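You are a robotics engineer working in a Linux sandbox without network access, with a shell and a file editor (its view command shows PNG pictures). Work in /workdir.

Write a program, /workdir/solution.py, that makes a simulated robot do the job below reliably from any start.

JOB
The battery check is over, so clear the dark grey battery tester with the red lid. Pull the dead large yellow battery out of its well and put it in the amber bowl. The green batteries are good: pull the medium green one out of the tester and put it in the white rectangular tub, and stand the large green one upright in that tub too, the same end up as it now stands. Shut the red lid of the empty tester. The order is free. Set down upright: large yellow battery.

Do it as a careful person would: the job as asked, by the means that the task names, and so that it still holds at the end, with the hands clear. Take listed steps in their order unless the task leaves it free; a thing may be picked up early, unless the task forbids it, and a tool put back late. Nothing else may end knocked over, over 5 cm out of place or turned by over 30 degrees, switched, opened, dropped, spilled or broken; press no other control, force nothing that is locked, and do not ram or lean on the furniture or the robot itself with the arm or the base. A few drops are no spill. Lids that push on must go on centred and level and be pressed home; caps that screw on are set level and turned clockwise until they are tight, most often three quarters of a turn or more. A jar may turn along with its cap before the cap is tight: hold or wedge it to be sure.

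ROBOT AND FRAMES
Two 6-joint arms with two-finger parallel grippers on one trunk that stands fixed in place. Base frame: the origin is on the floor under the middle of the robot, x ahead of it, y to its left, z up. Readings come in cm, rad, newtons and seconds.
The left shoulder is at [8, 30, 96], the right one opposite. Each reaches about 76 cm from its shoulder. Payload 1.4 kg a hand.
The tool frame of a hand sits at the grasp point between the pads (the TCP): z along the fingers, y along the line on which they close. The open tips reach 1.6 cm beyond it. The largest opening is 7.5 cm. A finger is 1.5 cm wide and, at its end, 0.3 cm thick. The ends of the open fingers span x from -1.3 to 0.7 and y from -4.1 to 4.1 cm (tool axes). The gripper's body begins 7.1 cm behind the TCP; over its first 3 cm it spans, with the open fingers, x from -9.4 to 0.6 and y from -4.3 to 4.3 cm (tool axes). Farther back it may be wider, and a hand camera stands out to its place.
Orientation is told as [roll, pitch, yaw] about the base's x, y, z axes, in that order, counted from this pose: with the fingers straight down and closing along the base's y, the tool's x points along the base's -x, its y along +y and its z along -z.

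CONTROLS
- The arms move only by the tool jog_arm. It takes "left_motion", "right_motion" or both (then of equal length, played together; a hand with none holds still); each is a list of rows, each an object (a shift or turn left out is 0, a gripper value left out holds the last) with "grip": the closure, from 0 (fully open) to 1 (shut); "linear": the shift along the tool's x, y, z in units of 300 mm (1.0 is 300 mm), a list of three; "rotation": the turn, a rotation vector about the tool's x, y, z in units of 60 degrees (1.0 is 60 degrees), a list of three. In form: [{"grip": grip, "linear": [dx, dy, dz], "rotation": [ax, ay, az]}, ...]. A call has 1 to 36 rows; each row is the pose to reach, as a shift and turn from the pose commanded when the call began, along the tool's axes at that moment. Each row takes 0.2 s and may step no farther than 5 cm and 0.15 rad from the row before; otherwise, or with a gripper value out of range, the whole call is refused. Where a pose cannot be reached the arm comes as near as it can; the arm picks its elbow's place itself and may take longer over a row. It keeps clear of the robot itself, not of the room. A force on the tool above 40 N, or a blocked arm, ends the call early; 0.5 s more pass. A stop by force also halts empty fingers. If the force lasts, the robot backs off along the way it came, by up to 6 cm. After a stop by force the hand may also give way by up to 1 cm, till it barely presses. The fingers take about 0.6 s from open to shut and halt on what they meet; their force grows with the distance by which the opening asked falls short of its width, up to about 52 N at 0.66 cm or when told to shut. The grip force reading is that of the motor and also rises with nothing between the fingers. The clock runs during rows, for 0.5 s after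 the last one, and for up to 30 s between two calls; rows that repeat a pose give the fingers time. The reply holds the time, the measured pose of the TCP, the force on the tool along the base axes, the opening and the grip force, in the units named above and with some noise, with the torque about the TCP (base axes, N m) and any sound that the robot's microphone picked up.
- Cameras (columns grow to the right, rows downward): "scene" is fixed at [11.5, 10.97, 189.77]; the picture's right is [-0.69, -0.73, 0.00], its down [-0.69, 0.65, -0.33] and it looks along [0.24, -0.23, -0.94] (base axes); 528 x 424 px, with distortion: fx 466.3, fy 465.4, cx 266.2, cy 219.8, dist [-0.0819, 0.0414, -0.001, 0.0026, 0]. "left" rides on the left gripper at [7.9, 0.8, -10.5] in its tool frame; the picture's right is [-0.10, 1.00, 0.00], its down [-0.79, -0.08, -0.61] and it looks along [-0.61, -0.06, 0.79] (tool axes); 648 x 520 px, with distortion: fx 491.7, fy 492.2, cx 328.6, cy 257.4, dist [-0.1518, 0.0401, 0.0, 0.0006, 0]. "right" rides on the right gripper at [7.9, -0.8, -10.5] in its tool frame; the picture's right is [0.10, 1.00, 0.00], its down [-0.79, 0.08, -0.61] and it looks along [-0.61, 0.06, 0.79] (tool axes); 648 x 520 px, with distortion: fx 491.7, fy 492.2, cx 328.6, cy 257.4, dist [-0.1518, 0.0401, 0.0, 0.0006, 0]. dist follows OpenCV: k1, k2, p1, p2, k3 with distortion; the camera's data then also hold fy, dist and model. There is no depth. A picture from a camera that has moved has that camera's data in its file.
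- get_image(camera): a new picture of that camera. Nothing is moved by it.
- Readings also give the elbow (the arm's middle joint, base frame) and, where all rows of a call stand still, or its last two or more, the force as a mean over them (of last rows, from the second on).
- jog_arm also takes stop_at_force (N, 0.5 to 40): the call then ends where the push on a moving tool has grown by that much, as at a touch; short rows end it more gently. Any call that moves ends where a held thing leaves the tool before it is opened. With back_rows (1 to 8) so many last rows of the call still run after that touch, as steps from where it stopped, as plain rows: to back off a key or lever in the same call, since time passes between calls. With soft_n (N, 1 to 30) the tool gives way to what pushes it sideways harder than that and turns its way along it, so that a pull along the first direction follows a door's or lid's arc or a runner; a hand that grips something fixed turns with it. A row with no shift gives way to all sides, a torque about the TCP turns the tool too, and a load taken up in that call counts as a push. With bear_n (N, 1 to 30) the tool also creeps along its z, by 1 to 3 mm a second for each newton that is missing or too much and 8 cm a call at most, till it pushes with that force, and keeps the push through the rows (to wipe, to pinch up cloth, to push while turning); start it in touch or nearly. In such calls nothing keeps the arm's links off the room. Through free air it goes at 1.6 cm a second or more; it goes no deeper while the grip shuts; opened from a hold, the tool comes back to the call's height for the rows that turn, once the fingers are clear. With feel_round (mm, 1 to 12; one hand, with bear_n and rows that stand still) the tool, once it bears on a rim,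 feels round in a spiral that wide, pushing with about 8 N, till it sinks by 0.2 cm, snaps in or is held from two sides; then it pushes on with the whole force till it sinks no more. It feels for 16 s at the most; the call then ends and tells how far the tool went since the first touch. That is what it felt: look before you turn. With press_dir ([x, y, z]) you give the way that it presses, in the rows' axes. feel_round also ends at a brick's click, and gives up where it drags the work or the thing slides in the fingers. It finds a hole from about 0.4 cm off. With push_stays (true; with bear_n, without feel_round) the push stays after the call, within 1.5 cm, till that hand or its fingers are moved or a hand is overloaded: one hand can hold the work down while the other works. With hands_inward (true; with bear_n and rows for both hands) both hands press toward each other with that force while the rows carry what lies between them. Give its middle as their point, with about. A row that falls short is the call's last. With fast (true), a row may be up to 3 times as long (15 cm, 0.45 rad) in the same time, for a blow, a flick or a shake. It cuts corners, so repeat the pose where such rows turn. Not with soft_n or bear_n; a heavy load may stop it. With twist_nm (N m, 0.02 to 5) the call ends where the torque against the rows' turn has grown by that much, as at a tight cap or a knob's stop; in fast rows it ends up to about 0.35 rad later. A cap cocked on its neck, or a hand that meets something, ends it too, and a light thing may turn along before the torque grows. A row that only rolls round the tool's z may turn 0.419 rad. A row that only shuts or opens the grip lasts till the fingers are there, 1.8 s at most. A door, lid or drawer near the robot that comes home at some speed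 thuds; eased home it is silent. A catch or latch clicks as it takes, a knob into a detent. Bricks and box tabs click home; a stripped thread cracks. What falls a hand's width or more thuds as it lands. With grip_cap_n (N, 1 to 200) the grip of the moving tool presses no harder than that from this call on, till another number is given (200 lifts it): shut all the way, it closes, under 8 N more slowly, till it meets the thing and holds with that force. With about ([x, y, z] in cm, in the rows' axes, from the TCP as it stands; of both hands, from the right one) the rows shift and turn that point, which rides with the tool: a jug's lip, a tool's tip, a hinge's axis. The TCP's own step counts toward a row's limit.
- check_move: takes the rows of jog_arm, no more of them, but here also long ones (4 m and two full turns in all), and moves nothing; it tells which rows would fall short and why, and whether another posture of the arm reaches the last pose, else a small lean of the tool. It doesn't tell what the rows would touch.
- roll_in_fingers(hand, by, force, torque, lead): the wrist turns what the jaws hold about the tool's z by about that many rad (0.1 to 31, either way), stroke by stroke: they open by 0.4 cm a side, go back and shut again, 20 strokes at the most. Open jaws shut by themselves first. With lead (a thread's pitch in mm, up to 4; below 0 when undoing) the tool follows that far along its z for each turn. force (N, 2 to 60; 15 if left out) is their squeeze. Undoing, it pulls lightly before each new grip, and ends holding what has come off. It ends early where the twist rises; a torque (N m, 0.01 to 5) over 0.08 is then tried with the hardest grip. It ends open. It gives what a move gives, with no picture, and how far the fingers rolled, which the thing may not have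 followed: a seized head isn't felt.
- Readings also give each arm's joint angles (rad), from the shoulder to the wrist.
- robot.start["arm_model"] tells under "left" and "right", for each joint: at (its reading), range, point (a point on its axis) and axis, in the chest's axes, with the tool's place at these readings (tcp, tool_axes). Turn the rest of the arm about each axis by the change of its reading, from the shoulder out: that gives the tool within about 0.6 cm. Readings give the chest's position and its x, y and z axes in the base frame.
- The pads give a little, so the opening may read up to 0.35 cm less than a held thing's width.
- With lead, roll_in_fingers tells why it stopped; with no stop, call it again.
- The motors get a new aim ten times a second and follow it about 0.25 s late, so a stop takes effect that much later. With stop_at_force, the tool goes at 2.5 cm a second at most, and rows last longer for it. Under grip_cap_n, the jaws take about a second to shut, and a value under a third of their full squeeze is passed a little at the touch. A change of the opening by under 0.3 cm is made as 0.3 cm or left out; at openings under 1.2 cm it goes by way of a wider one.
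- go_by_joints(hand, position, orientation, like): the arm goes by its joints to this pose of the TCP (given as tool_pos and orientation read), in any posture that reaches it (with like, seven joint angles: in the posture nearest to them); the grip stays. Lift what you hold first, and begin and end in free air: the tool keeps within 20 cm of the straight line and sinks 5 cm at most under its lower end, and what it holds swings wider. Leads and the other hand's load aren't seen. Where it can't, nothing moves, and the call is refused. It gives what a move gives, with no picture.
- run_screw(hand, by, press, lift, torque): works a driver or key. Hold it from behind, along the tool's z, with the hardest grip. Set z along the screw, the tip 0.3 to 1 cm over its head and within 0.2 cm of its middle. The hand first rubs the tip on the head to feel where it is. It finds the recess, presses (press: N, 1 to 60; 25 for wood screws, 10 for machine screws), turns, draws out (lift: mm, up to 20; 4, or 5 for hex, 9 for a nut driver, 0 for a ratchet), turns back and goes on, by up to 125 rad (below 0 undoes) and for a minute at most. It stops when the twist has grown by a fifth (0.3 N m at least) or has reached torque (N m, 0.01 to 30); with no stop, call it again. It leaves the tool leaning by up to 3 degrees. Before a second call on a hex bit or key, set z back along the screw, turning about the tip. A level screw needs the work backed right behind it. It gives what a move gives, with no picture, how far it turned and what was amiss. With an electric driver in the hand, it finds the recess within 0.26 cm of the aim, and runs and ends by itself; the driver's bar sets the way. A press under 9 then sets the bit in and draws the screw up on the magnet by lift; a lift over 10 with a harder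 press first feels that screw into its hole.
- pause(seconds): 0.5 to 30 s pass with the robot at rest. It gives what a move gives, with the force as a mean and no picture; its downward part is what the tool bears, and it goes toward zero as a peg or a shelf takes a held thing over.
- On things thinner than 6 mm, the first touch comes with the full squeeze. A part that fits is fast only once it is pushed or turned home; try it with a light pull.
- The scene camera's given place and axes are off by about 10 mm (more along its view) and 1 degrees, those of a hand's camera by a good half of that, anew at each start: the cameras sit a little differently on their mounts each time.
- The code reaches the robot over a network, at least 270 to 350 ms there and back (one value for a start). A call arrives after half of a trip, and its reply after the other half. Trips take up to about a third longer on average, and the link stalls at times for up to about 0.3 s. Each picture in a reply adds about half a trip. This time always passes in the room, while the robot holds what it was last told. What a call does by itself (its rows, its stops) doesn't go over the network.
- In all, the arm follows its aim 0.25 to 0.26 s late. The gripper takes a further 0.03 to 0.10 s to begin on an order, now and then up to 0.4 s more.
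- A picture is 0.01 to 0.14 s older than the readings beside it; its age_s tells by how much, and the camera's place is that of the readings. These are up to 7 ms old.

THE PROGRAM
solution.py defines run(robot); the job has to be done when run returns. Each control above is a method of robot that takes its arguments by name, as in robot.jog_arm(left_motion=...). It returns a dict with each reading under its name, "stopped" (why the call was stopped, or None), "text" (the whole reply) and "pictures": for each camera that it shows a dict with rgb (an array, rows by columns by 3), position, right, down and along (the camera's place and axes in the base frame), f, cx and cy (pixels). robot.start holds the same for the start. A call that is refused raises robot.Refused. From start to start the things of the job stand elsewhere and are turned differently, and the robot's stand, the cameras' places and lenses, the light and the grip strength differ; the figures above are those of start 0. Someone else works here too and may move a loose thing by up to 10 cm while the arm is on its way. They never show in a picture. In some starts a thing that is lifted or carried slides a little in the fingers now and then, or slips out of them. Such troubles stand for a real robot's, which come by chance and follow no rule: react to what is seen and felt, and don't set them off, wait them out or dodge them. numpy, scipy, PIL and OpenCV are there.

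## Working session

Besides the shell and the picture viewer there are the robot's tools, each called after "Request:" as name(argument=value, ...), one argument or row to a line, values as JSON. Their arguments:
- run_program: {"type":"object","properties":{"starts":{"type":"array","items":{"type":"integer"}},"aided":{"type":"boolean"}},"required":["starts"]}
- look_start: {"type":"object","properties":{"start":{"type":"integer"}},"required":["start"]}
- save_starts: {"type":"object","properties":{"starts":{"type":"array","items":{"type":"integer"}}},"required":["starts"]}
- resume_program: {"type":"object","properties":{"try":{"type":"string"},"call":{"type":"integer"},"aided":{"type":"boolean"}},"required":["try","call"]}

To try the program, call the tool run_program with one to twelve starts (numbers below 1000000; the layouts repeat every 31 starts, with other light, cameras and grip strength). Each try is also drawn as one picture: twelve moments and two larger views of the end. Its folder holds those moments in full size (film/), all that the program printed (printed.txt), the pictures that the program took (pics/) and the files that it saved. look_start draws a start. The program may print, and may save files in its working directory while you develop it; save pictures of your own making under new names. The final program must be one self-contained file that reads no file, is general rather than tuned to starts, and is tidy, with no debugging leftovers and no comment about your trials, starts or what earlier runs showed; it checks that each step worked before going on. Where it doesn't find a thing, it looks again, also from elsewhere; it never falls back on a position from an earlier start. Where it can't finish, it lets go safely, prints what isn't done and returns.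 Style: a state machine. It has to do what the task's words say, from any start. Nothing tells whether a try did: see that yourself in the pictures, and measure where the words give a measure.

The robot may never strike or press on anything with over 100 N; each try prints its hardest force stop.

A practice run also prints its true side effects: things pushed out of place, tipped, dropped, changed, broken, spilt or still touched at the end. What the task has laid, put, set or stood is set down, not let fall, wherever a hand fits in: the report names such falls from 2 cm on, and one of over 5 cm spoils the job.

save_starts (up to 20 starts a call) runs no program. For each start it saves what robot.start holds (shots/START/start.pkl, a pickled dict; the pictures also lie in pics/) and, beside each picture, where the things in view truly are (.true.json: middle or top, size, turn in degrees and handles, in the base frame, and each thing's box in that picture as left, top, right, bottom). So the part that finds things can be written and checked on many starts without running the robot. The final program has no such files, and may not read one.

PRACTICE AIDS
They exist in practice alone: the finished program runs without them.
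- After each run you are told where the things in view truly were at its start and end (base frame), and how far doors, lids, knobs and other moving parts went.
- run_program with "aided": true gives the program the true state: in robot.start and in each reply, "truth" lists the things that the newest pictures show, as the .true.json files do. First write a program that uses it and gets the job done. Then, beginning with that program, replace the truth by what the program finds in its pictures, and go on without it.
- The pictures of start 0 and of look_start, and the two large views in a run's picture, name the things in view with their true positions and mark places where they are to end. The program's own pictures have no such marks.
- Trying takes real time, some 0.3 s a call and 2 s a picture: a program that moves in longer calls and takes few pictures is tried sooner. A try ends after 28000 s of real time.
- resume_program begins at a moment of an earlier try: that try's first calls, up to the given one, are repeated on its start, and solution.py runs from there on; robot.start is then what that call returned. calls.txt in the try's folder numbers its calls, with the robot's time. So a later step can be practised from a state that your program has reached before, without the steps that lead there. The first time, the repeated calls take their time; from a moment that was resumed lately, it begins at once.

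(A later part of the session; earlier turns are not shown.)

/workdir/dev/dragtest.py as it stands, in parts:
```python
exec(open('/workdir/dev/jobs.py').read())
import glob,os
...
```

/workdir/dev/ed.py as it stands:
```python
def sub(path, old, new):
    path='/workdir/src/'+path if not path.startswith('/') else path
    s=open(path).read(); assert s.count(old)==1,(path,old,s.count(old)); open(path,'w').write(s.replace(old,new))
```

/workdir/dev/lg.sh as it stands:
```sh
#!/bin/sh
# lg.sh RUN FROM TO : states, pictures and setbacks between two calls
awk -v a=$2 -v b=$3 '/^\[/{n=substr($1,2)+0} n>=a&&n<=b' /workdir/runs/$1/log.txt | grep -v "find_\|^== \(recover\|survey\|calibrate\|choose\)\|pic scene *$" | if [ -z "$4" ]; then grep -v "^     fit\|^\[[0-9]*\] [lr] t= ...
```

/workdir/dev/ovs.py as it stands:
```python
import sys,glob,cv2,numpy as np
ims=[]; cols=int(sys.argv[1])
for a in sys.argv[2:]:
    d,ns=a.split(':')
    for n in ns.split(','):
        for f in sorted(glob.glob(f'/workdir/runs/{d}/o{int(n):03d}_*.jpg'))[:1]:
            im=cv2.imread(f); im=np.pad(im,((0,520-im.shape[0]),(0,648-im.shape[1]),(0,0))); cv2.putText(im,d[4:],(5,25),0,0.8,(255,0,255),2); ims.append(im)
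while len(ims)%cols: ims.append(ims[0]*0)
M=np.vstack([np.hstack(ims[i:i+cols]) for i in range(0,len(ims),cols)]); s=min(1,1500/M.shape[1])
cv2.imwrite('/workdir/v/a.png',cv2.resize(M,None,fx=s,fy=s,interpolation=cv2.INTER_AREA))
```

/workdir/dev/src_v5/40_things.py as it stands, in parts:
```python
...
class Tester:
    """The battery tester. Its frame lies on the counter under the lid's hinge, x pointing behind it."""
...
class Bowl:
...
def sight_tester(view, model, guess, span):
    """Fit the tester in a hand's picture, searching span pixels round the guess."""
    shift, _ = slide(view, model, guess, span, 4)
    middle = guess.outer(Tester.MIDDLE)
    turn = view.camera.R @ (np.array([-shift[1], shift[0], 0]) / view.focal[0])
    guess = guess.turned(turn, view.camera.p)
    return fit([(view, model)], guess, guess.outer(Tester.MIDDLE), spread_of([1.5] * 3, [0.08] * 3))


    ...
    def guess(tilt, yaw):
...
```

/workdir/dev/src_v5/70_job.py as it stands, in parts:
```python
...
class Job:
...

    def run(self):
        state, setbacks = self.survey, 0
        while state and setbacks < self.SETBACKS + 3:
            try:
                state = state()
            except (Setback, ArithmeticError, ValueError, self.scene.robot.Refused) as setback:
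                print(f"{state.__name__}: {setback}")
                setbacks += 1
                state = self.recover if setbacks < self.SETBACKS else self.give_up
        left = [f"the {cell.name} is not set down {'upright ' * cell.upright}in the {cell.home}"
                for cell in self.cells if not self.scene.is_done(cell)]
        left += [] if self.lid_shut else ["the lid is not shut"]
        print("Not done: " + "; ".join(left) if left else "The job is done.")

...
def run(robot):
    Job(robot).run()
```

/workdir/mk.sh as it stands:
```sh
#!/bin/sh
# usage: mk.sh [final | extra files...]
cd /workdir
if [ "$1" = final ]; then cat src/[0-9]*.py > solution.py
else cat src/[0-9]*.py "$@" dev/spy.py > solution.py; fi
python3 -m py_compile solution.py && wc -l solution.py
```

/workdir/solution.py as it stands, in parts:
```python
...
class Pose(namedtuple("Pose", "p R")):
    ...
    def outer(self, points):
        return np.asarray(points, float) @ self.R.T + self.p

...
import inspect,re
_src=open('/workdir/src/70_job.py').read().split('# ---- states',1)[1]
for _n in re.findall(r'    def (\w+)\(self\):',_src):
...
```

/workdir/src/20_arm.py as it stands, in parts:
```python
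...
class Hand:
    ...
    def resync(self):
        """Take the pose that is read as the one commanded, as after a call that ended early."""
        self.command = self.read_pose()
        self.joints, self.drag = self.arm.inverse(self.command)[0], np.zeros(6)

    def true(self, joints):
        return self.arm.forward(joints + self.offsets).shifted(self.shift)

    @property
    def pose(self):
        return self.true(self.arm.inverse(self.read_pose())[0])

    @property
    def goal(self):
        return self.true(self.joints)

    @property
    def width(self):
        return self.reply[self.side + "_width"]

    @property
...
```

Request:
run_program(
  starts=[67,68,69,70,71,72,73,74],
)

```text
start 67: the program ran to its end; ended at 312 s after 176 calls; force stops 0; side effects: none; picture: runs/055_start67/film.png
truly, at the start (base frame, cm): large battery middle [67.0, 8.4, 95.6], turned -90.0 degrees; amber bowl middle [54.7, 30.0, 93.6], turned 12.0 degrees; medium battery middle [67.0, 4.2, 96.2], turned -90.0 degrees; battery tub middle [57.2, -17.0, 93.4], turned 136.0 degrees; large battery middle [50.0, 3.9, 94.4], turned -118.0 degrees; battery tester lid middle [70.4, 5.0, 101.3], turned to 100.0 degrees (shut 0.0, open 100.0); led candle middle [75.6, -22.7, 99.3], turned 60.0 degrees; headlamp head middle [61.0, -63.9, 95.0], turned to 0.0 degrees (shut 0.0, open 60.0); battery tester middle [66.2, 5.0, 95.0], turned -90.0 degrees; headlamp middle [65.4, -64.4, 95.8], turned -96.0 degrees
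truly, at the end (base frame, cm): large battery middle [55.8, 29.1, 95.0], turned -80.0 degrees; amber bowl middle [54.7, 30.0, 93.6], turned 12.0 degrees; medium battery middle [54.1, -15.1, 94.3], turned -109.0 degrees; battery tub middle [57.2, -17.0, 93.4], turned 136.0 degrees; large battery middle [60.1, -19.4, 94.8], turned -143.0 degrees; battery tester lid middle [66.5, 5.5, 99.2], turned to -0.0 degrees (shut 0.0, open 100.0); headlamp switch middle [61.7, -64.0, 98.2], slid to -0.0 (shut 0.0, open 0.2); headlamp head middle [61.0, -63.9, 95.0], turned to 0.0 degrees (shut 0.0, open 60.0)
truly, parts that move: battery tester lid turns from 0 (shut) to 100 (open) degrees: 100 at the start, -0 to 100 on the way, -0 at the end; headlamp head turns from 0 (shut) to 60 (open) degrees: 0 at the start, 0 to 0 on the way, 0 at the end; headlamp switch slides from 0 (shut) to 2 (open) mm: -0 at the start, -0 to -0 on the way, -0 at the end; two-way radio power knob turns from 0 (shut) to 240 (open) degrees: 0 at the start, 0 to 0 on the way, 0 at the end; two-way radio weather key slides from 0 (shut) to 2 (open) mm: -0 at the start, -0 to -0 on the way, -0 at the end; two-way radio one key slides from 0 (shut) to 1 (open) mm: -0 at the start, -0 to -0 on the way, -0 at the end; two-way radio four key slides from 0 (shut) to 1 (open) mm: -0 at the start, -0 to -0 on the way, -0 at the end; two-way radio seven key slides from 0 (shut) to 1 (open) mm: -0 at the start, -0 to -0 on the way, -0 at the end
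The job is done.

start 68: the program ran to its end; ended at 270 s after 147 calls; force stops 0; side effects: none; picture: runs/055_start68/film.png
truly, at the start (base frame, cm): large battery middle [67.0, 18.4, 95.6], turned -90.0 degrees; amber bowl middle [55.7, 35.9, 93.6], turned 161.0 degrees; medium battery middle [67.0, 14.2, 96.2], turned -90.0 degrees; battery tub middle [55.5, -17.0, 93.4], turned -39.0 degrees; large battery middle [48.6, 14.5, 94.4], turned 44.0 degrees; battery tester lid middle [70.4, 15.0, 101.3], turned to 100.0 degrees (shut 0.0, open 100.0); headlamp head middle [61.0, -53.9, 95.0], turned to 0.0 degrees (shut 0.0, open 60.0); headlamp middle [65.4, -54.4, 95.8], turned -96.0 degrees; battery tester middle [66.2, 15.0, 95.0], turned -90.0 degrees; led candle middle [75.6, -12.7, 99.3], turned 60.0 degrees; headlamp band middle [69.0, -60.7, 93.1], its own corners [[63.3, -58.0, 91.5], [64.1, -50.4, 91.5], [64.1, -50.4, 94.7], [63.3, -58.0, 94.7]], 18% lying open; bunch of bananas middle [77.8, -37.6, 107.7], turned -90.0 degrees; banana stand middle [80.2, -35.8, 106.5], turned -90.0 degrees; led candle middle [74.4, -53.5, 100.6], turned 110.0 degrees
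truly, at the end (base frame, cm): large battery middle [56.6, 35.2, 95.0], turned -72.0 degrees; amber bowl middle [55.7, 35.9, 93.6], turned 161.0 degrees; medium battery middle [52.5, -14.5, 94.3], turned -119.0 degrees; battery tub middle [55.5, -17.0, 93.4], turned -39.0 degrees; large battery middle [58.7, -18.5, 94.8], turned 11.0 degrees; battery tester lid middle [67.3, 15.3, 99.2], turned to -0.0 degrees (shut 0.0, open 100.0); headlamp switch middle [61.7, -54.0, 98.2], slid to -0.0 (shut 0.0, open 0.2); headlamp head middle [61.0, -53.9, 95.0], turned to 0.0 degrees (shut 0.0, open 60.0); headlamp middle [65.4, -54.4, 95.8], turned -96.0 degrees; tail cap middle [60.5, -70.7, 107.2], turned -160.0 degrees; short flashlight switch middle [59.9, -68.9, 95.8], slid to -0.0 (shut 0.0, open 0.2)
truly, parts that move: battery tester lid turns from 0 (shut) to 100 (open) degrees: 100 at the start, -0 to 100 on the way, -0 at the end; headlamp head turns from 0 (shut) to 60 (open) degrees: 0 at the start, 0 to 0 on the way, 0 at the end; two-way radio talk key slides from 0 (shut) to 2 (open) mm: -0 at the start, -0 to -0 on the way, -0 at the end; two-way radio power knob turns from 0 (shut) to 240 (open) degrees: 0 at the start, 0 to 0 on the way, 0 at the end; two-way radio weather key slides from 0 (shut) to 2 (open) mm: -0 at the start, -0 to -0 on the way, -0 at the end; two-way radio one key slides from 0 (shut) to 1 (open) mm: -0 at the start, -0 to -0 on the way, -0 at the end; two-way radio four key slides from 0 (shut) to 1 (open) mm: -0 at the start, -0 to -0 on the way, -0 at the end; two-way radio eight key slides from 0 (shut) to 1 (open) mm: -0 at the start, -0 to -0 on the way, -0 at the end
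The job is done.

start 69: the program ran to its end; ended at 272 s after 158 calls; force stops 0; side effects: none; picture: runs/055_start69/film.png
truly, at the start (base frame, cm): large battery middle [57.0, -1.6, 95.6], turned -90.0 degrees; amber bowl middle [46.0, 17.2, 93.6], turned 164.0 degrees; medium battery middle [57.0, -5.8, 96.2], turned -90.0 degrees; battery tub middle [48.2, -32.5, 93.4], turned 180.0 degrees; large battery middle [37.7, -15.0, 94.4], turned -17.0 degrees; battery tester lid middle [60.4, -5.0, 101.3], turned to 100.0 degrees (shut 0.0, open 100.0); led candle middle [64.1, 32.4, 99.4], turned 10.0 degrees; tub lid middle [40.4, 70.3, 101.6], turned -88.0 degrees; petroleum jelly tub middle [40.4, 70.3, 96.1], turned -88.0 degrees; bunch of bananas middle [67.6, 51.3, 108.7], turned -90.0 degrees; led candle middle [65.6, -32.7, 99.3], turned 60.0 degrees; battery tester middle [56.2, -5.0, 95.0], turned -90.0 degrees
truly, at the end (base frame, cm): large battery middle [46.5, 16.9, 95.0], turned -46.0 degrees; amber bowl middle [46.0, 17.2, 93.6], turned 164.0 degrees; medium battery middle [45.7, -32.1, 94.3], turned -100.0 degrees; battery tub middle [48.2, -32.5, 93.4], turned 180.0 degrees; large battery middle [52.9, -32.1, 94.8], turned -46.0 degrees; battery tester lid middle [57.5, -5.2, 99.2], turned to -0.0 degrees (shut 0.0, open 100.0); tub lid middle [40.4, 70.3, 101.6], turned -88.0 degrees; petroleum jelly tub middle [40.4, 70.3, 96.1], turned -88.0 degrees; led candle middle [64.1, 32.4, 99.4], turned 10.0 degrees; headlamp switch middle [51.7, -74.0, 98.2], slid to -0.0 (shut 0.0, open 0.2); led candle middle [65.6, -32.7, 99.3], turned 60.0 degrees; headlamp head middle [51.0, -73.9, 95.0], turned to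 0.0 degrees (shut 0.0, open 60.0); bunch of bananas middle [67.6, 51.3, 108.7], turned -90.0 degrees; bag of cotton balls middle [44.5, 80.6, 101.9]; bunch of bananas middle [67.8, -57.6, 107.7], turned -90.0 degrees
truly, parts that move: battery tester lid turns from 0 (shut) to 100 (open) degrees: 100 at the start, -0 to 100 on the way, -0 at the end; headlamp head turns from 0 (shut) to 60 (open) degrees: 0 at the start, 0 to 0 on the way, 0 at the end; two-way radio weather key slides from 0 (shut) to 2 (open) mm: -0 at the start, -0 to -0 on the way, -0 at the end; two-way radio one key slides from 0 (shut) to 1 (open) mm: -0 at the start, -0 to -0 on the way, -0 at the end; two-way radio four key slides from 0 (shut) to 1 (open) mm: -0 at the start, -0 to -0 on the way, -0 at the end; two-way radio seven key slides from 0 (shut) to 1 (open) mm: -0 at the start, -0 to -0 on the way, -0 at the end; tap lever turns from 0 (shut) to 35 (open) degrees: 0 at the start, 0 to 0 on the way, 0 at the end; headlamp switch slides from 0 (shut) to 2 (open) mm: -0 at the start, -0 to -0 on the way, -0 at the end
The job is done.

start 70: the program ran to its end; ended at 242 s after 134 calls; force stops 0; side effects: none; picture: runs/055_start70/film.png
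truly, at the start (base frame, cm): large battery middle [67.0, 18.4, 95.6], turned -90.0 degrees; amber bowl middle [67.7, 34.8, 93.6], turned 109.0 degrees; medium battery middle [67.0, 14.2, 96.2], turned -90.0 degrees; battery tub middle [59.5, -5.4, 93.4], turned 92.0 degrees; large battery middle [48.2, 14.8, 94.4], turned 111.0 degrees; battery tester lid middle [70.4, 15.0, 101.3], turned to 100.0 degrees (shut 0.0, open 100.0); battery tester middle [66.2, 15.0, 95.0], turned -90.0 degrees; headlamp head middle [61.0, -53.9, 95.0], turned to 0.0 degrees (shut 0.0, open 60.0); headlamp switch middle [61.7, -54.0, 98.2], slid to -0.0 (shut 0.0, open 0.2); headlamp middle [65.4, -54.4, 95.8], turned -96.0 degrees; led candle middle [75.6, -12.7, 99.3], turned 60.0 degrees; headlamp band middle [69.0, -60.7, 93.1], its own corners [[63.3, -58.0, 91.5], [64.1, -50.4, 91.5], [64.1, -50.4, 94.7], [63.3, -58.0, 94.7]], 18% lying open; bunch of bananas middle [77.8, -37.6, 107.7], turned -90.0 degrees; banana stand middle [80.2, -35.8, 106.5], turned -90.0 degrees; led candle middle [74.4, -53.5, 100.6], turned 110.0 degrees
truly, at the end (base frame, cm): large battery middle [67.2, 35.8, 95.0], turned -73.0 degrees; amber bowl middle [67.7, 34.8, 93.6], turned 109.0 degrees; medium battery middle [59.6, -1.0, 94.3], turned -105.0 degrees; battery tub middle [59.5, -5.4, 93.4], turned 92.0 degrees; large battery middle [59.7, -8.6, 94.8], turned 83.0 degrees; battery tester lid middle [67.5, 15.2, 99.2], turned to -0.0 degrees (shut 0.0, open 100.0); headlamp switch middle [61.7, -54.0, 98.2], slid to -0.0 (shut 0.0, open 0.2); headlamp head middle [61.0, -53.9, 95.0], turned to 0.0 degrees (shut 0.0, open 60.0); tail cap middle [60.5, -70.7, 107.2], turned -160.0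 degrees; short flashlight switch middle [59.9, -68.9, 95.8], slid to -0.0 (shut 0.0, open 0.2); headlamp middle [65.4, -54.4, 95.8], turned -96.0 degrees
truly, parts that move: battery tester lid turns from 0 (shut) to 100 (open) degrees: 100 at the start, -0 to 100 on the way, -0 at the end; headlamp head turns from 0 (shut) to 60 (open) degrees: 0 at the start, 0 to 0 on the way, 0 at the end; headlamp switch slides from 0 (shut) to 2 (open) mm: -0 at the start, -0 to -0 on the way, -0 at the end; two-way radio talk key slides from 0 (shut) to 2 (open) mm: -0 at the start, -0 to -0 on the way, -0 at the end; tap lever turns from 0 (shut) to 35 (open) degrees: 0 at the start, 0 to 0 on the way, 0 at the end; soap pump head slides from 0 (shut) to 14 (open) mm: -0 at the start, -0 to -0 on the way, -0 at the end; two-way radio weather key slides from 0 (shut) to 2 (open) mm: -0 at the start, -0 to -0 on the way, -0 at the end; two-way radio one key slides from 0 (shut) to 1 (open) mm: -0 at the start, -0 to -0 on the way, -0 at the end
The job is done.

start 71: the program ran to its end; ended at 343 s after 177 calls; force stops 0; side effects: none; picture: runs/055_start71/film.png
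truly, at the start (base frame, cm): large battery middle [57.0, 8.4, 95.6], turned -90.0 degrees; amber bowl middle [44.1, 32.8, 93.6], turned 179.0 degrees; medium battery middle [57.0, 4.2, 96.2], turned -90.0 degrees; battery tub middle [47.3, -16.2, 93.4], turned 117.0 degrees; large battery middle [41.4, 9.5, 94.4], turned -101.0 degrees; battery tester lid middle [60.4, 5.0, 101.3], turned to 100.0 degrees (shut 0.0, open 100.0); led candle middle [65.6, -22.7, 99.3], turned 60.0 degrees; led candle middle [64.1, 42.4, 99.4], turned 10.0 degrees; battery tester middle [56.2, 5.0, 95.0], turned -90.0 degrees
truly, at the end (base frame, cm): large battery middle [45.6, 31.8, 95.0], turned -73.0 degrees; amber bowl middle [44.1, 32.8, 93.6], turned 179.0 degrees; medium battery middle [50.2, -18.5, 94.3], turned -90.0 degrees; battery tub middle [47.3, -16.2, 93.4], turned 117.0 degrees; large battery middle [45.8, -12.5, 94.8], turned -123.0 degrees; battery tester lid middle [57.5, 5.1, 99.2], turned to -0.0 degrees (shut 0.0, open 100.0); headlamp switch middle [51.7, -64.0, 98.2], slid to -0.0 (shut 0.0, open 0.2); headlamp head middle [51.0, -63.9, 95.0], turned to 0.0 degrees (shut 0.0, open 60.0); led candle middle [64.1, 42.4, 99.4], turned 10.0 degrees; headlamp middle [55.4, -64.4, 95.8], turned -96.0 degrees; bunch of bananas middle [67.8, -47.6, 107.7], turned -90.0 degrees; led candle middle [64.4, -63.5, 100.6], turned 110.0 degrees
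truly, parts that move: battery tester lid turns from 0 (shut) to 100 (open) degrees: 100 at the start, -0 to 100 on the way, -0 at the end; headlamp switch slides from 0 (shut) to 2 (open) mm: -0 at the start, -0 to -0 on the way, -0 at the end; headlamp head turns from 0 (shut) to 60 (open) degrees: 0 at the start, 0 to 0 on the way, 0 at the end; tap lever turns from 0 (shut) to 35 (open) degrees: 0 at the start, 0 to 0 on the way, 0 at the end; two-way radio talk key slides from 0 (shut) to 2 (open) mm: -0 at the start, -0 to -0 on the way, -0 at the end; two-way radio power knob turns from 0 (shut) to 240 (open) degrees: 0 at the start, 0 to 0 on the way, 0 at the end; two-way radio weather key slides from 0 (shut) to 2 (open) mm: -0 at the start, -0 to -0 on the way, -0 at the end; two-way radio one key slides from 0 (shut) to 1 (open) mm: -0 at the start, -0 to -0 on the way, -0 at the end
lift: the right arm stopped: stopped in row 1 (right hand): the held thing left the tool; the commanded pose is now the measured one
The job is done.

start 72: the program ran to its end; ended at 278 s after 159 calls; force stops 0; side effects: none; picture: runs/055_start72/film.png
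truly, at the start (base frame, cm): large battery middle [67.0, 18.4, 95.6], turned -90.0 degrees; amber bowl middle [55.7, 39.6, 93.6], turned -109.0 degrees; medium battery middle [67.0, 14.2, 96.2], turned -90.0 degrees; battery tub middle [57.5, -5.2, 93.4], turned -85.0 degrees; large battery middle [54.4, 18.2, 94.4], turned 56.0 degrees; battery tester lid middle [70.4, 15.0, 101.3], turned to 100.0 degrees (shut 0.0, open 100.0); headlamp head middle [61.0, -53.9, 95.0], turned to 0.0 degrees (shut 0.0, open 60.0); headlamp switch middle [61.7, -54.0, 98.2], slid to -0.0 (shut 0.0, open 0.2); headlamp middle [65.4, -54.4, 95.8], turned -96.0 degrees; battery tester middle [66.2, 15.0, 95.0], turned -90.0 degrees; led candle middle [75.6, -12.7, 99.3], turned 60.0 degrees; headlamp band middle [69.0, -60.7, 93.1], its own corners [[63.3, -58.0, 91.5], [64.1, -50.4, 91.5], [64.1, -50.4, 94.7], [63.3, -58.0, 94.7]], 18% lying open; bunch of bananas middle [77.8, -37.6, 107.7], turned -90.0 degrees; led candle middle [74.4, -53.5, 100.6], turned 110.0 degrees; banana stand middle [80.2, -35.8, 106.5], turned -90.0 degrees
truly, at the end (base frame, cm): large battery middle [56.5, 39.0, 95.0], turned -70.0 degrees; amber bowl middle [55.7, 39.6, 93.6], turned -109.0 degrees; medium battery middle [58.5, -9.3, 94.3], turned -114.0 degrees; battery tub middle [57.5, -5.2, 93.4], turned -85.0 degrees; large battery middle [57.1, -1.3, 94.8], turned 41.0 degrees; battery tester lid middle [67.3, 15.4, 99.2], turned to 0.0 degrees (shut 0.0, open 100.0); headlamp switch middle [61.7, -54.0, 98.2], slid to -0.0 (shut 0.0, open 0.2); headlamp head middle [61.0, -53.9, 95.0], turned to 0.0 degrees (shut 0.0, open 60.0)
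truly, parts that move: battery tester lid turns from 0 (shut) to 100 (open) degrees: 100 at the start, 0 to 100 on the way, 0 at the end; headlamp head turns from 0 (shut) to 60 (open) degrees: 0 at the start, 0 to 0 on the way, 0 at the end; headlamp switch slides from 0 (shut) to 2 (open) mm: -0 at the start, -0 to -0 on the way, -0 at the end; tap lever turns from 0 (shut) to 35 (open) degrees: 0 at the start, 0 to 0 on the way, 0 at the end; two-way radio weather key slides from 0 (shut) to 2 (open) mm: -0 at the start, -0 to -0 on the way, -0 at the end; two-way radio one key slides from 0 (shut) to 1 (open) mm: -0 at the start, -0 to -0 on the way, -0 at the end; two-way radio four key slides from 0 (shut) to 1 (open) mm: -0 at the start, -0 to -0 on the way, -0 at the end; two-way radio seven key slides from 0 (shut) to 1 (open) mm: -0 at the start, -0 to -0 on the way, -0 at the end
The job is done.

start 73: the program ran to its end; ended at 246 s after 141 calls; force stops 0; side effects: none; picture: runs/055_start73/film.png
truly, at the start (base frame, cm): large battery middle [52.0, 3.4, 95.6], turned -90.0 degrees; amber bowl middle [45.1, 21.0, 93.6], turned -177.0 degrees; medium battery middle [52.0, -0.8, 96.2], turned -90.0 degrees; battery tub middle [42.7, -32.5, 93.4], turned 20.0 degrees; large battery middle [50.6, -12.3, 94.4], turned -55.0 degrees; battery tester lid middle [55.4, 0.0, 101.3], turned to 100.0 degrees (shut 0.0, open 100.0); led candle middle [59.1, 37.4, 99.4], turned 10.0 degrees; headlamp head middle [46.0, -68.9, 95.0], turned to 0.0 degrees (shut 0.0, open 60.0); battery tester middle [51.2, 0.0, 95.0], turned -90.0 degrees; headlamp middle [50.4, -69.4, 95.8], turned -96.0 degrees; bunch of bananas middle [62.8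, -52.6, 107.7], turned -90.0 degrees; led candle middle [60.6, -27.7, 99.3], turned 60.0 degrees; led candle middle [59.4, -68.5, 100.6], turned 110.0 degrees; banana stand middle [65.2, -50.8, 106.5], turned -90.0 degrees; headlamp band middle [54.0, -75.7, 93.1], its own corners [[48.3, -73.0, 91.5], [49.1, -65.4, 91.5], [49.1, -65.4, 94.7], [48.3, -73.0, 94.7]], 18% lying open; short flashlight switch middle [44.9, -83.9, 95.8], slid to -0.0 (shut 0.0, open 0.2)
truly, at the end (base frame, cm): large battery middle [45.2, 21.6, 95.0], turned -53.0 degrees; amber bowl middle [45.1, 21.0, 93.6], turned -177.0 degrees; medium battery middle [41.5, -31.3, 94.3], turned -108.0 degrees; battery tub middle [43.0, -32.5, 93.4], turned 20.0 degrees; large battery middle [47.6, -29.0, 94.8], turned -98.0 degrees; battery tester lid middle [52.2, -0.3, 99.2], turned to -0.0 degrees (shut 0.0, open 100.0); led candle middle [59.1, 37.4, 99.4], turned 10.0 degrees; headlamp switch middle [46.7, -69.0, 98.2], slid to -0.0 (shut 0.0, open 0.2); headlamp head middle [46.0, -68.9, 95.0], turned to 0.0 degrees (shut 0.0, open 60.0); led candle middle [60.6, -27.7, 99.3], turned 60.0 degrees; bunch of bananas middle [62.8, -52.6, 107.7], turned -90.0 degrees; headlamp middle [50.4, -69.4, 95.8], turned -96.0 degrees; banana stand middle [65.2, -50.8, 106.5], turned -90.0 degrees; led candle middle [59.4, -68.5, 100.6], turned 110.0 degrees
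truly, parts that move: battery tester lid turns from 0 (shut) to 100 (open) degrees: 100 at the start, -0 to 100 on the way, -0 at the end; headlamp head turns from 0 (shut) to 60 (open) degrees: 0 at the start, 0 to 0 on the way, 0 at the end; short flashlight switch slides from 0 (shut) to 2 (open) mm: -0 at the start, -0 to -0 on the way, -0 at the end; headlamp switch slides from 0 (shut) to 2 (open) mm: -0 at the start, -0 to -0 on the way, -0 at the end; two-way radio weather key slides from 0 (shut) to 2 (open) mm: -0 at the start, -0 to -0 on the way, -0 at the end; two-way radio talk key slides from 0 (shut) to 2 (open) mm: -0 at the start, -0 to -0 on the way, -0 at the end; tap lever turns from 0 (shut) to 35 (open) degrees: 0 at the start, 0 to 0 on the way, 0 at the end; two-way radio power knob turns from 0 (shut) to 240 (open) degrees: 0 at the start, 0 to 0 on the way, 0 at the end
The job is done.

start 74: the program ran to its end; ended at 288 s after 159 calls; force stops 0; side effects: none; picture: runs/055_start74/film.png
truly, at the start (base frame, cm): large battery middle [67.0, 18.4, 95.6], turned -90.0 degrees; amber bowl middle [59.8, 36.2, 93.6], turned 165.0 degrees; medium battery middle [67.0, 14.2, 96.2], turned -90.0 degrees; battery tub middle [59.9, -11.5, 93.4], turned 116.0 degrees; large battery middle [53.4, 16.3, 94.4], turned 9.0 degrees; battery tester lid middle [70.4, 15.0, 101.3], turned to 100.0 degrees (shut 0.0, open 100.0); battery tester middle [66.2, 15.0, 95.0], turned -90.0 degrees; headlamp head middle [61.0, -53.9, 95.0], turned to 0.0 degrees (shut 0.0, open 60.0); headlamp middle [65.4, -54.4, 95.8], turned -96.0 degrees; led candle middle [75.6, -12.7, 99.3], turned 60.0 degrees; led candle middle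 [74.1, 52.4, 99.4], turned 10.0 degrees; headlamp band middle [69.0, -60.7, 93.1], its own corners [[63.3, -58.0, 91.5], [64.1, -50.4, 91.5], [64.1, -50.4, 94.7], [63.3, -58.0, 94.7]], 18% lying open; bunch of bananas middle [77.8, -37.6, 107.7], turned -90.0 degrees; banana stand middle [80.2, -35.8, 106.5], turned -90.0 degrees; led candle middle [74.4, -53.5, 100.6], turned 110.0 degrees
truly, at the end (base frame, cm): large battery middle [61.3, 35.2, 95.0], turned -72.0 degrees; amber bowl middle [59.8, 36.2, 93.6], turned 165.0 degrees; medium battery middle [59.0, -7.8, 94.3], turned -111.0 degrees; battery tub middle [59.9, -11.5, 93.4], turned 116.0 degrees; large battery middle [62.1, -13.4, 94.8], turned -16.0 degrees; battery tester lid middle [67.4, 15.1, 99.2], turned to -0.0 degrees (shut 0.0, open 100.0); headlamp switch middle [61.7, -54.0, 98.2], slid to -0.0 (shut 0.0, open 0.2); headlamp head middle [61.0, -53.9, 95.0], turned to 0.0 degrees (shut 0.0, open 60.0); tail cap middle [60.5, -70.7, 107.2], turned -160.0 degrees; short flashlight switch middle [59.9, -68.9, 95.8], slid to -0.0 (shut 0.0, open 0.2); headlamp middle [65.4, -54.4, 95.8], turned -96.0 degrees
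truly, parts that move: battery tester lid turns from 0 (shut) to 100 (open) degrees: 100 at the start, -0 to 100 on the way, -0 at the end; headlamp head turns from 0 (shut) to 60 (open) degrees: 0 at the start, 0 to 0 on the way, 0 at the end; two-way radio talk key slides from 0 (shut) to 2 (open) mm: -0 at the start, -0 to -0 on the way, -0 at the end; two-way radio power knob turns from 0 (shut) to 240 (open) degrees: 0 at the start, 0 to 0 on the way, 0 at the end; two-way radio weather key slides from 0 (shut) to 2 (open) mm: -0 at the start, -0 to -0 on the way, -0 at the end; two-way radio one key slides from 0 (shut) to 1 (open) mm: -0 at the start, -0 to -0 on the way, -0 at the end; two-way radio four key slides from 0 (shut) to 1 (open) mm: -0 at the start, -0 to -0 on the way, -0 at the end; two-way radio two key slides from 0 (shut) to 1 (open) mm: -0 at the start, -0 to -0 on the way, -0 at the end
The job is done.
```

```bash
cd /workdir && dev/lg.sh 055_start71 0 400 | cut -c1-150 | grep -v "pic \|end_evid\|route\|plan\|== \(reach\|close\|lift\|carry\|release\|verify\)" | head -16; for r in 052_start43 055_start71 054_start63; do sed -n '/== inspect/,$p' runs/$r/log.txt | grep "pic [lr]" | tr '\n' ' '; echo; done
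./mk.sh final; python3 -m pyflakes solution.py 2>&1 | head; python3 - <<'E'
import ast,re,collections
s=open('/workdir/solution.py').read(); t=ast.parse(s)
names=collections.Counter(re.findall(r'[A-Za-z_]\w*',s))
defs=set()
for n in ast.walk(t):
    if isinstance(n,(ast.FunctionDef,ast.ClassDef)): defs.add(n.name)
    if isinstance(n,ast.Name) and isinstance(n.ctx,ast.Store): defs.add(n.id)
    if isinstance(n,ast.Attribute) and isinstance(n.ctx,ast.Store): defs.add(n.attr)
    if isinstance(n,ast.arg): defs.add(n.arg)
    if isinstance(n,ast.alias): defs.add((n.asname or n.name))
print('once:',[d for d in defs if names[d]<2])
loads={n.attr for n in ast.walk(t) if isinstance(n,ast.Attribute) and isinstance(n.ctx,ast.Load)}
print('attr never read:',{n.attr for n in ast.walk(t) if isinstance(n,ast.Attribute) and isinstance(n.ctx,ast.Store)}-loads)
for f in ast.walk(t):
    if isinstance(f,ast.FunctionDef):
        st={n.id for n in ast.walk(f) if isinstance(n,ast.Name) and isinstance(n.ctx,ast.Store)}|{a.arg for a in f.args.args}
        ld={n.id for n in ast.walk(f) if isinstance(n,ast.Name) and isinstance(n.ctx,ast.Load)}
        if st-ld-{'_','self'}: print(f.name,st-ld-{'_','self'})
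print('long',[i+1 for i,l in enumerate(s.split('\n')) if len(l)>120]); print(re.findall(r'#(?! -).*',s), 'open(' in s)
E
```

```text
== search large green 
     patches []
== aim large green top o5.8 right t 45 tilt 45 yaw 48 slope 0 skew 0 at [41.69  9.02 94.16] up [0. 0. 1.]
[39] r t=84 n=1 read=[ 41.08  10.25 100.37] F=[ 1.   1.9 -0.6] w=0.0 gf=40.5 stopped in row 1 (right hand): the held thing left the tool; 
!! SETBACK lift the right arm stopped: stopped in row 1 (right hand): the held thing left the tool; 
== search large green 
     patches []
== aim large green top o5.8 left t 48 tilt 48 yaw -31 slope 0 skew 0 at [41.24  8.88 94.23] up [0. 0. 1.]
== lower large green place [ 46.25 -12.65  91.8 ] axis [-0.  0.  1.] c1.0 True held [ 1.15 -0.    1.32] [-0.74 -0.01 -0.67]
== aim large yellow top o4.0 left t 45 tilt 45 yaw -13 slope 0 skew 0 at [57.65  7.93 95.65] up [0. 0. 1.]
== lower large yellow place [44.75 32.25 92.1 ] axis [0. 0. 1.] c0.0 True held [1.22 0.02 1.05] [-0.68 -0.   -0.74]
== aim medium green top o3.9 right t 55 tilt 55 yaw 14 slope 0 skew 0 at [57.33  4.63 96.09] up [0. 0. 1.]
== lower medium green place [ 49.75 -19.85  91.8 ] axis [-0. -0.  1.] c0.2 True held [0.81 0.01 0.8 ] [-0.82  0.01 -0.58]
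== check_lid  
     lid_angle 100
== pull_lid  
[283] pic right  [286] pic left  [289] pic right  
[170] pic right  [173] pic left  [176] pic right  
[165] pic right  [168] pic left  [171] pic right  
2010 solution.py
python3.13: No module named pyflakes
once: ['squeeze', '__matmul__']
attr never read: set()
sight_tester {'middle'}
edges {'eye'}
long []
[] False
```

```bash
cd /workdir && python3 dev/ovs.py 3 052_start43:283,286 055_start71:170,173 054_start63:165,168
```

```text
(no output)
```

View /workdir/v/a.png

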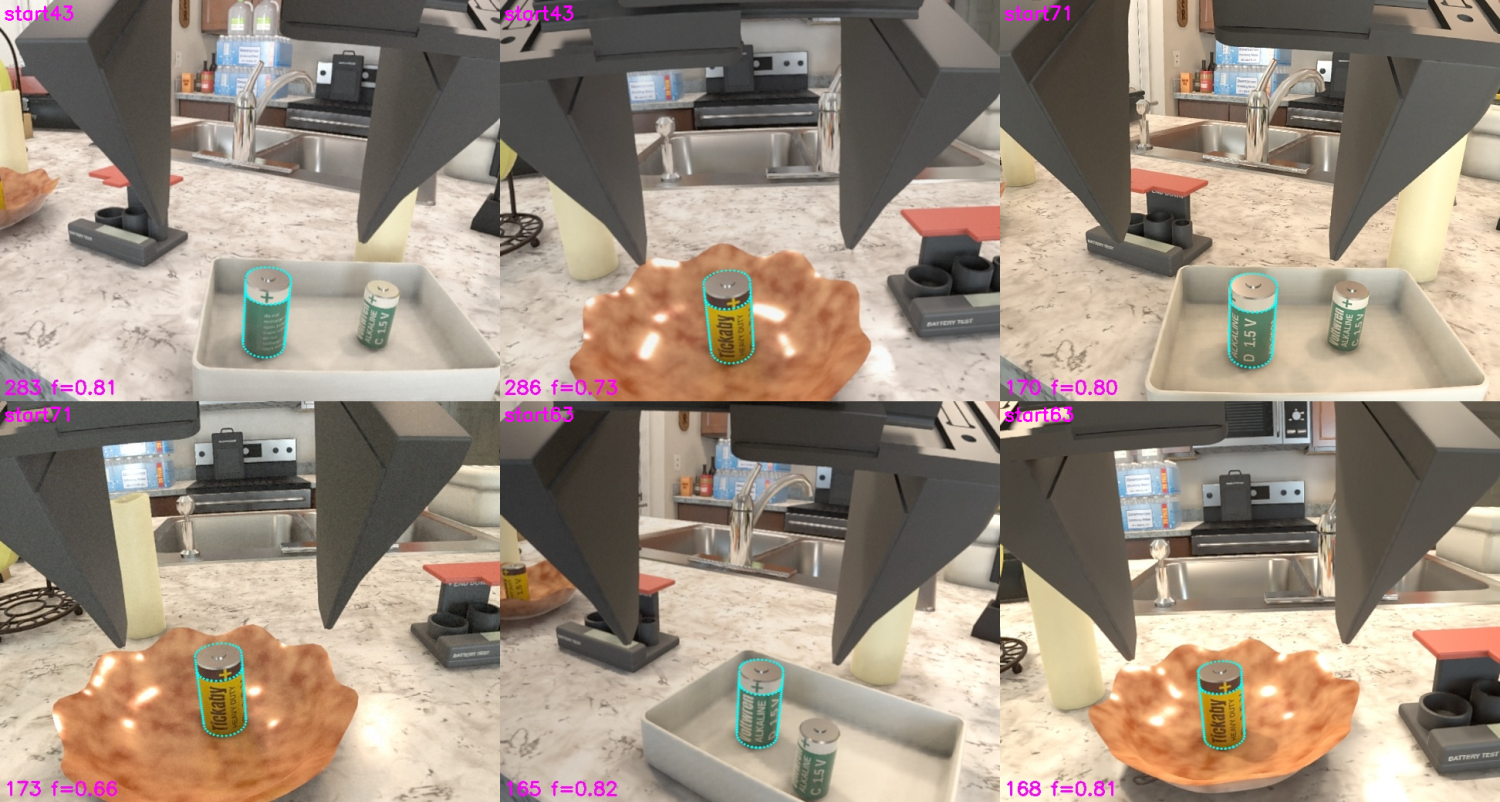

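```bash
cd /workdir && python3 - <<'E'
import sys; sys.path.insert(0,'/workdir/dev')
from ed import sub
sub('20_arm.py','''    @property
    def squeeze(self):
        return self.reply[self.side + "_finger_force"]

''','')
sub('40_things.py','''    middle = guess.outer(Tester.MIDDLE)
''','')
sub('70_job.py','''    def run(self):
        state, setbacks = self.survey, 0
''','''    def run(self):
        """Go from state to state. Whatever goes wrong in one is told and leads to recovery, or at last to the end."""
        state, setbacks = self.survey, 0
''')
sub('70_job.py','''except (Setback, ArithmeticError, ValueError, self.scene.robot.Refused) as setback:''','''except Exception as setback:''')
E
./mk.sh final; awk 'length>120' solution.py | wc -l; grep -c "spy\|pickle\|open(" solution.py; tail -5 solution.py; cp solution.py dev/final_candidate_1.py
```

```text
2006 solution.py
0
0
        return self.finish


def run(robot):
    Job(robot).run()
```

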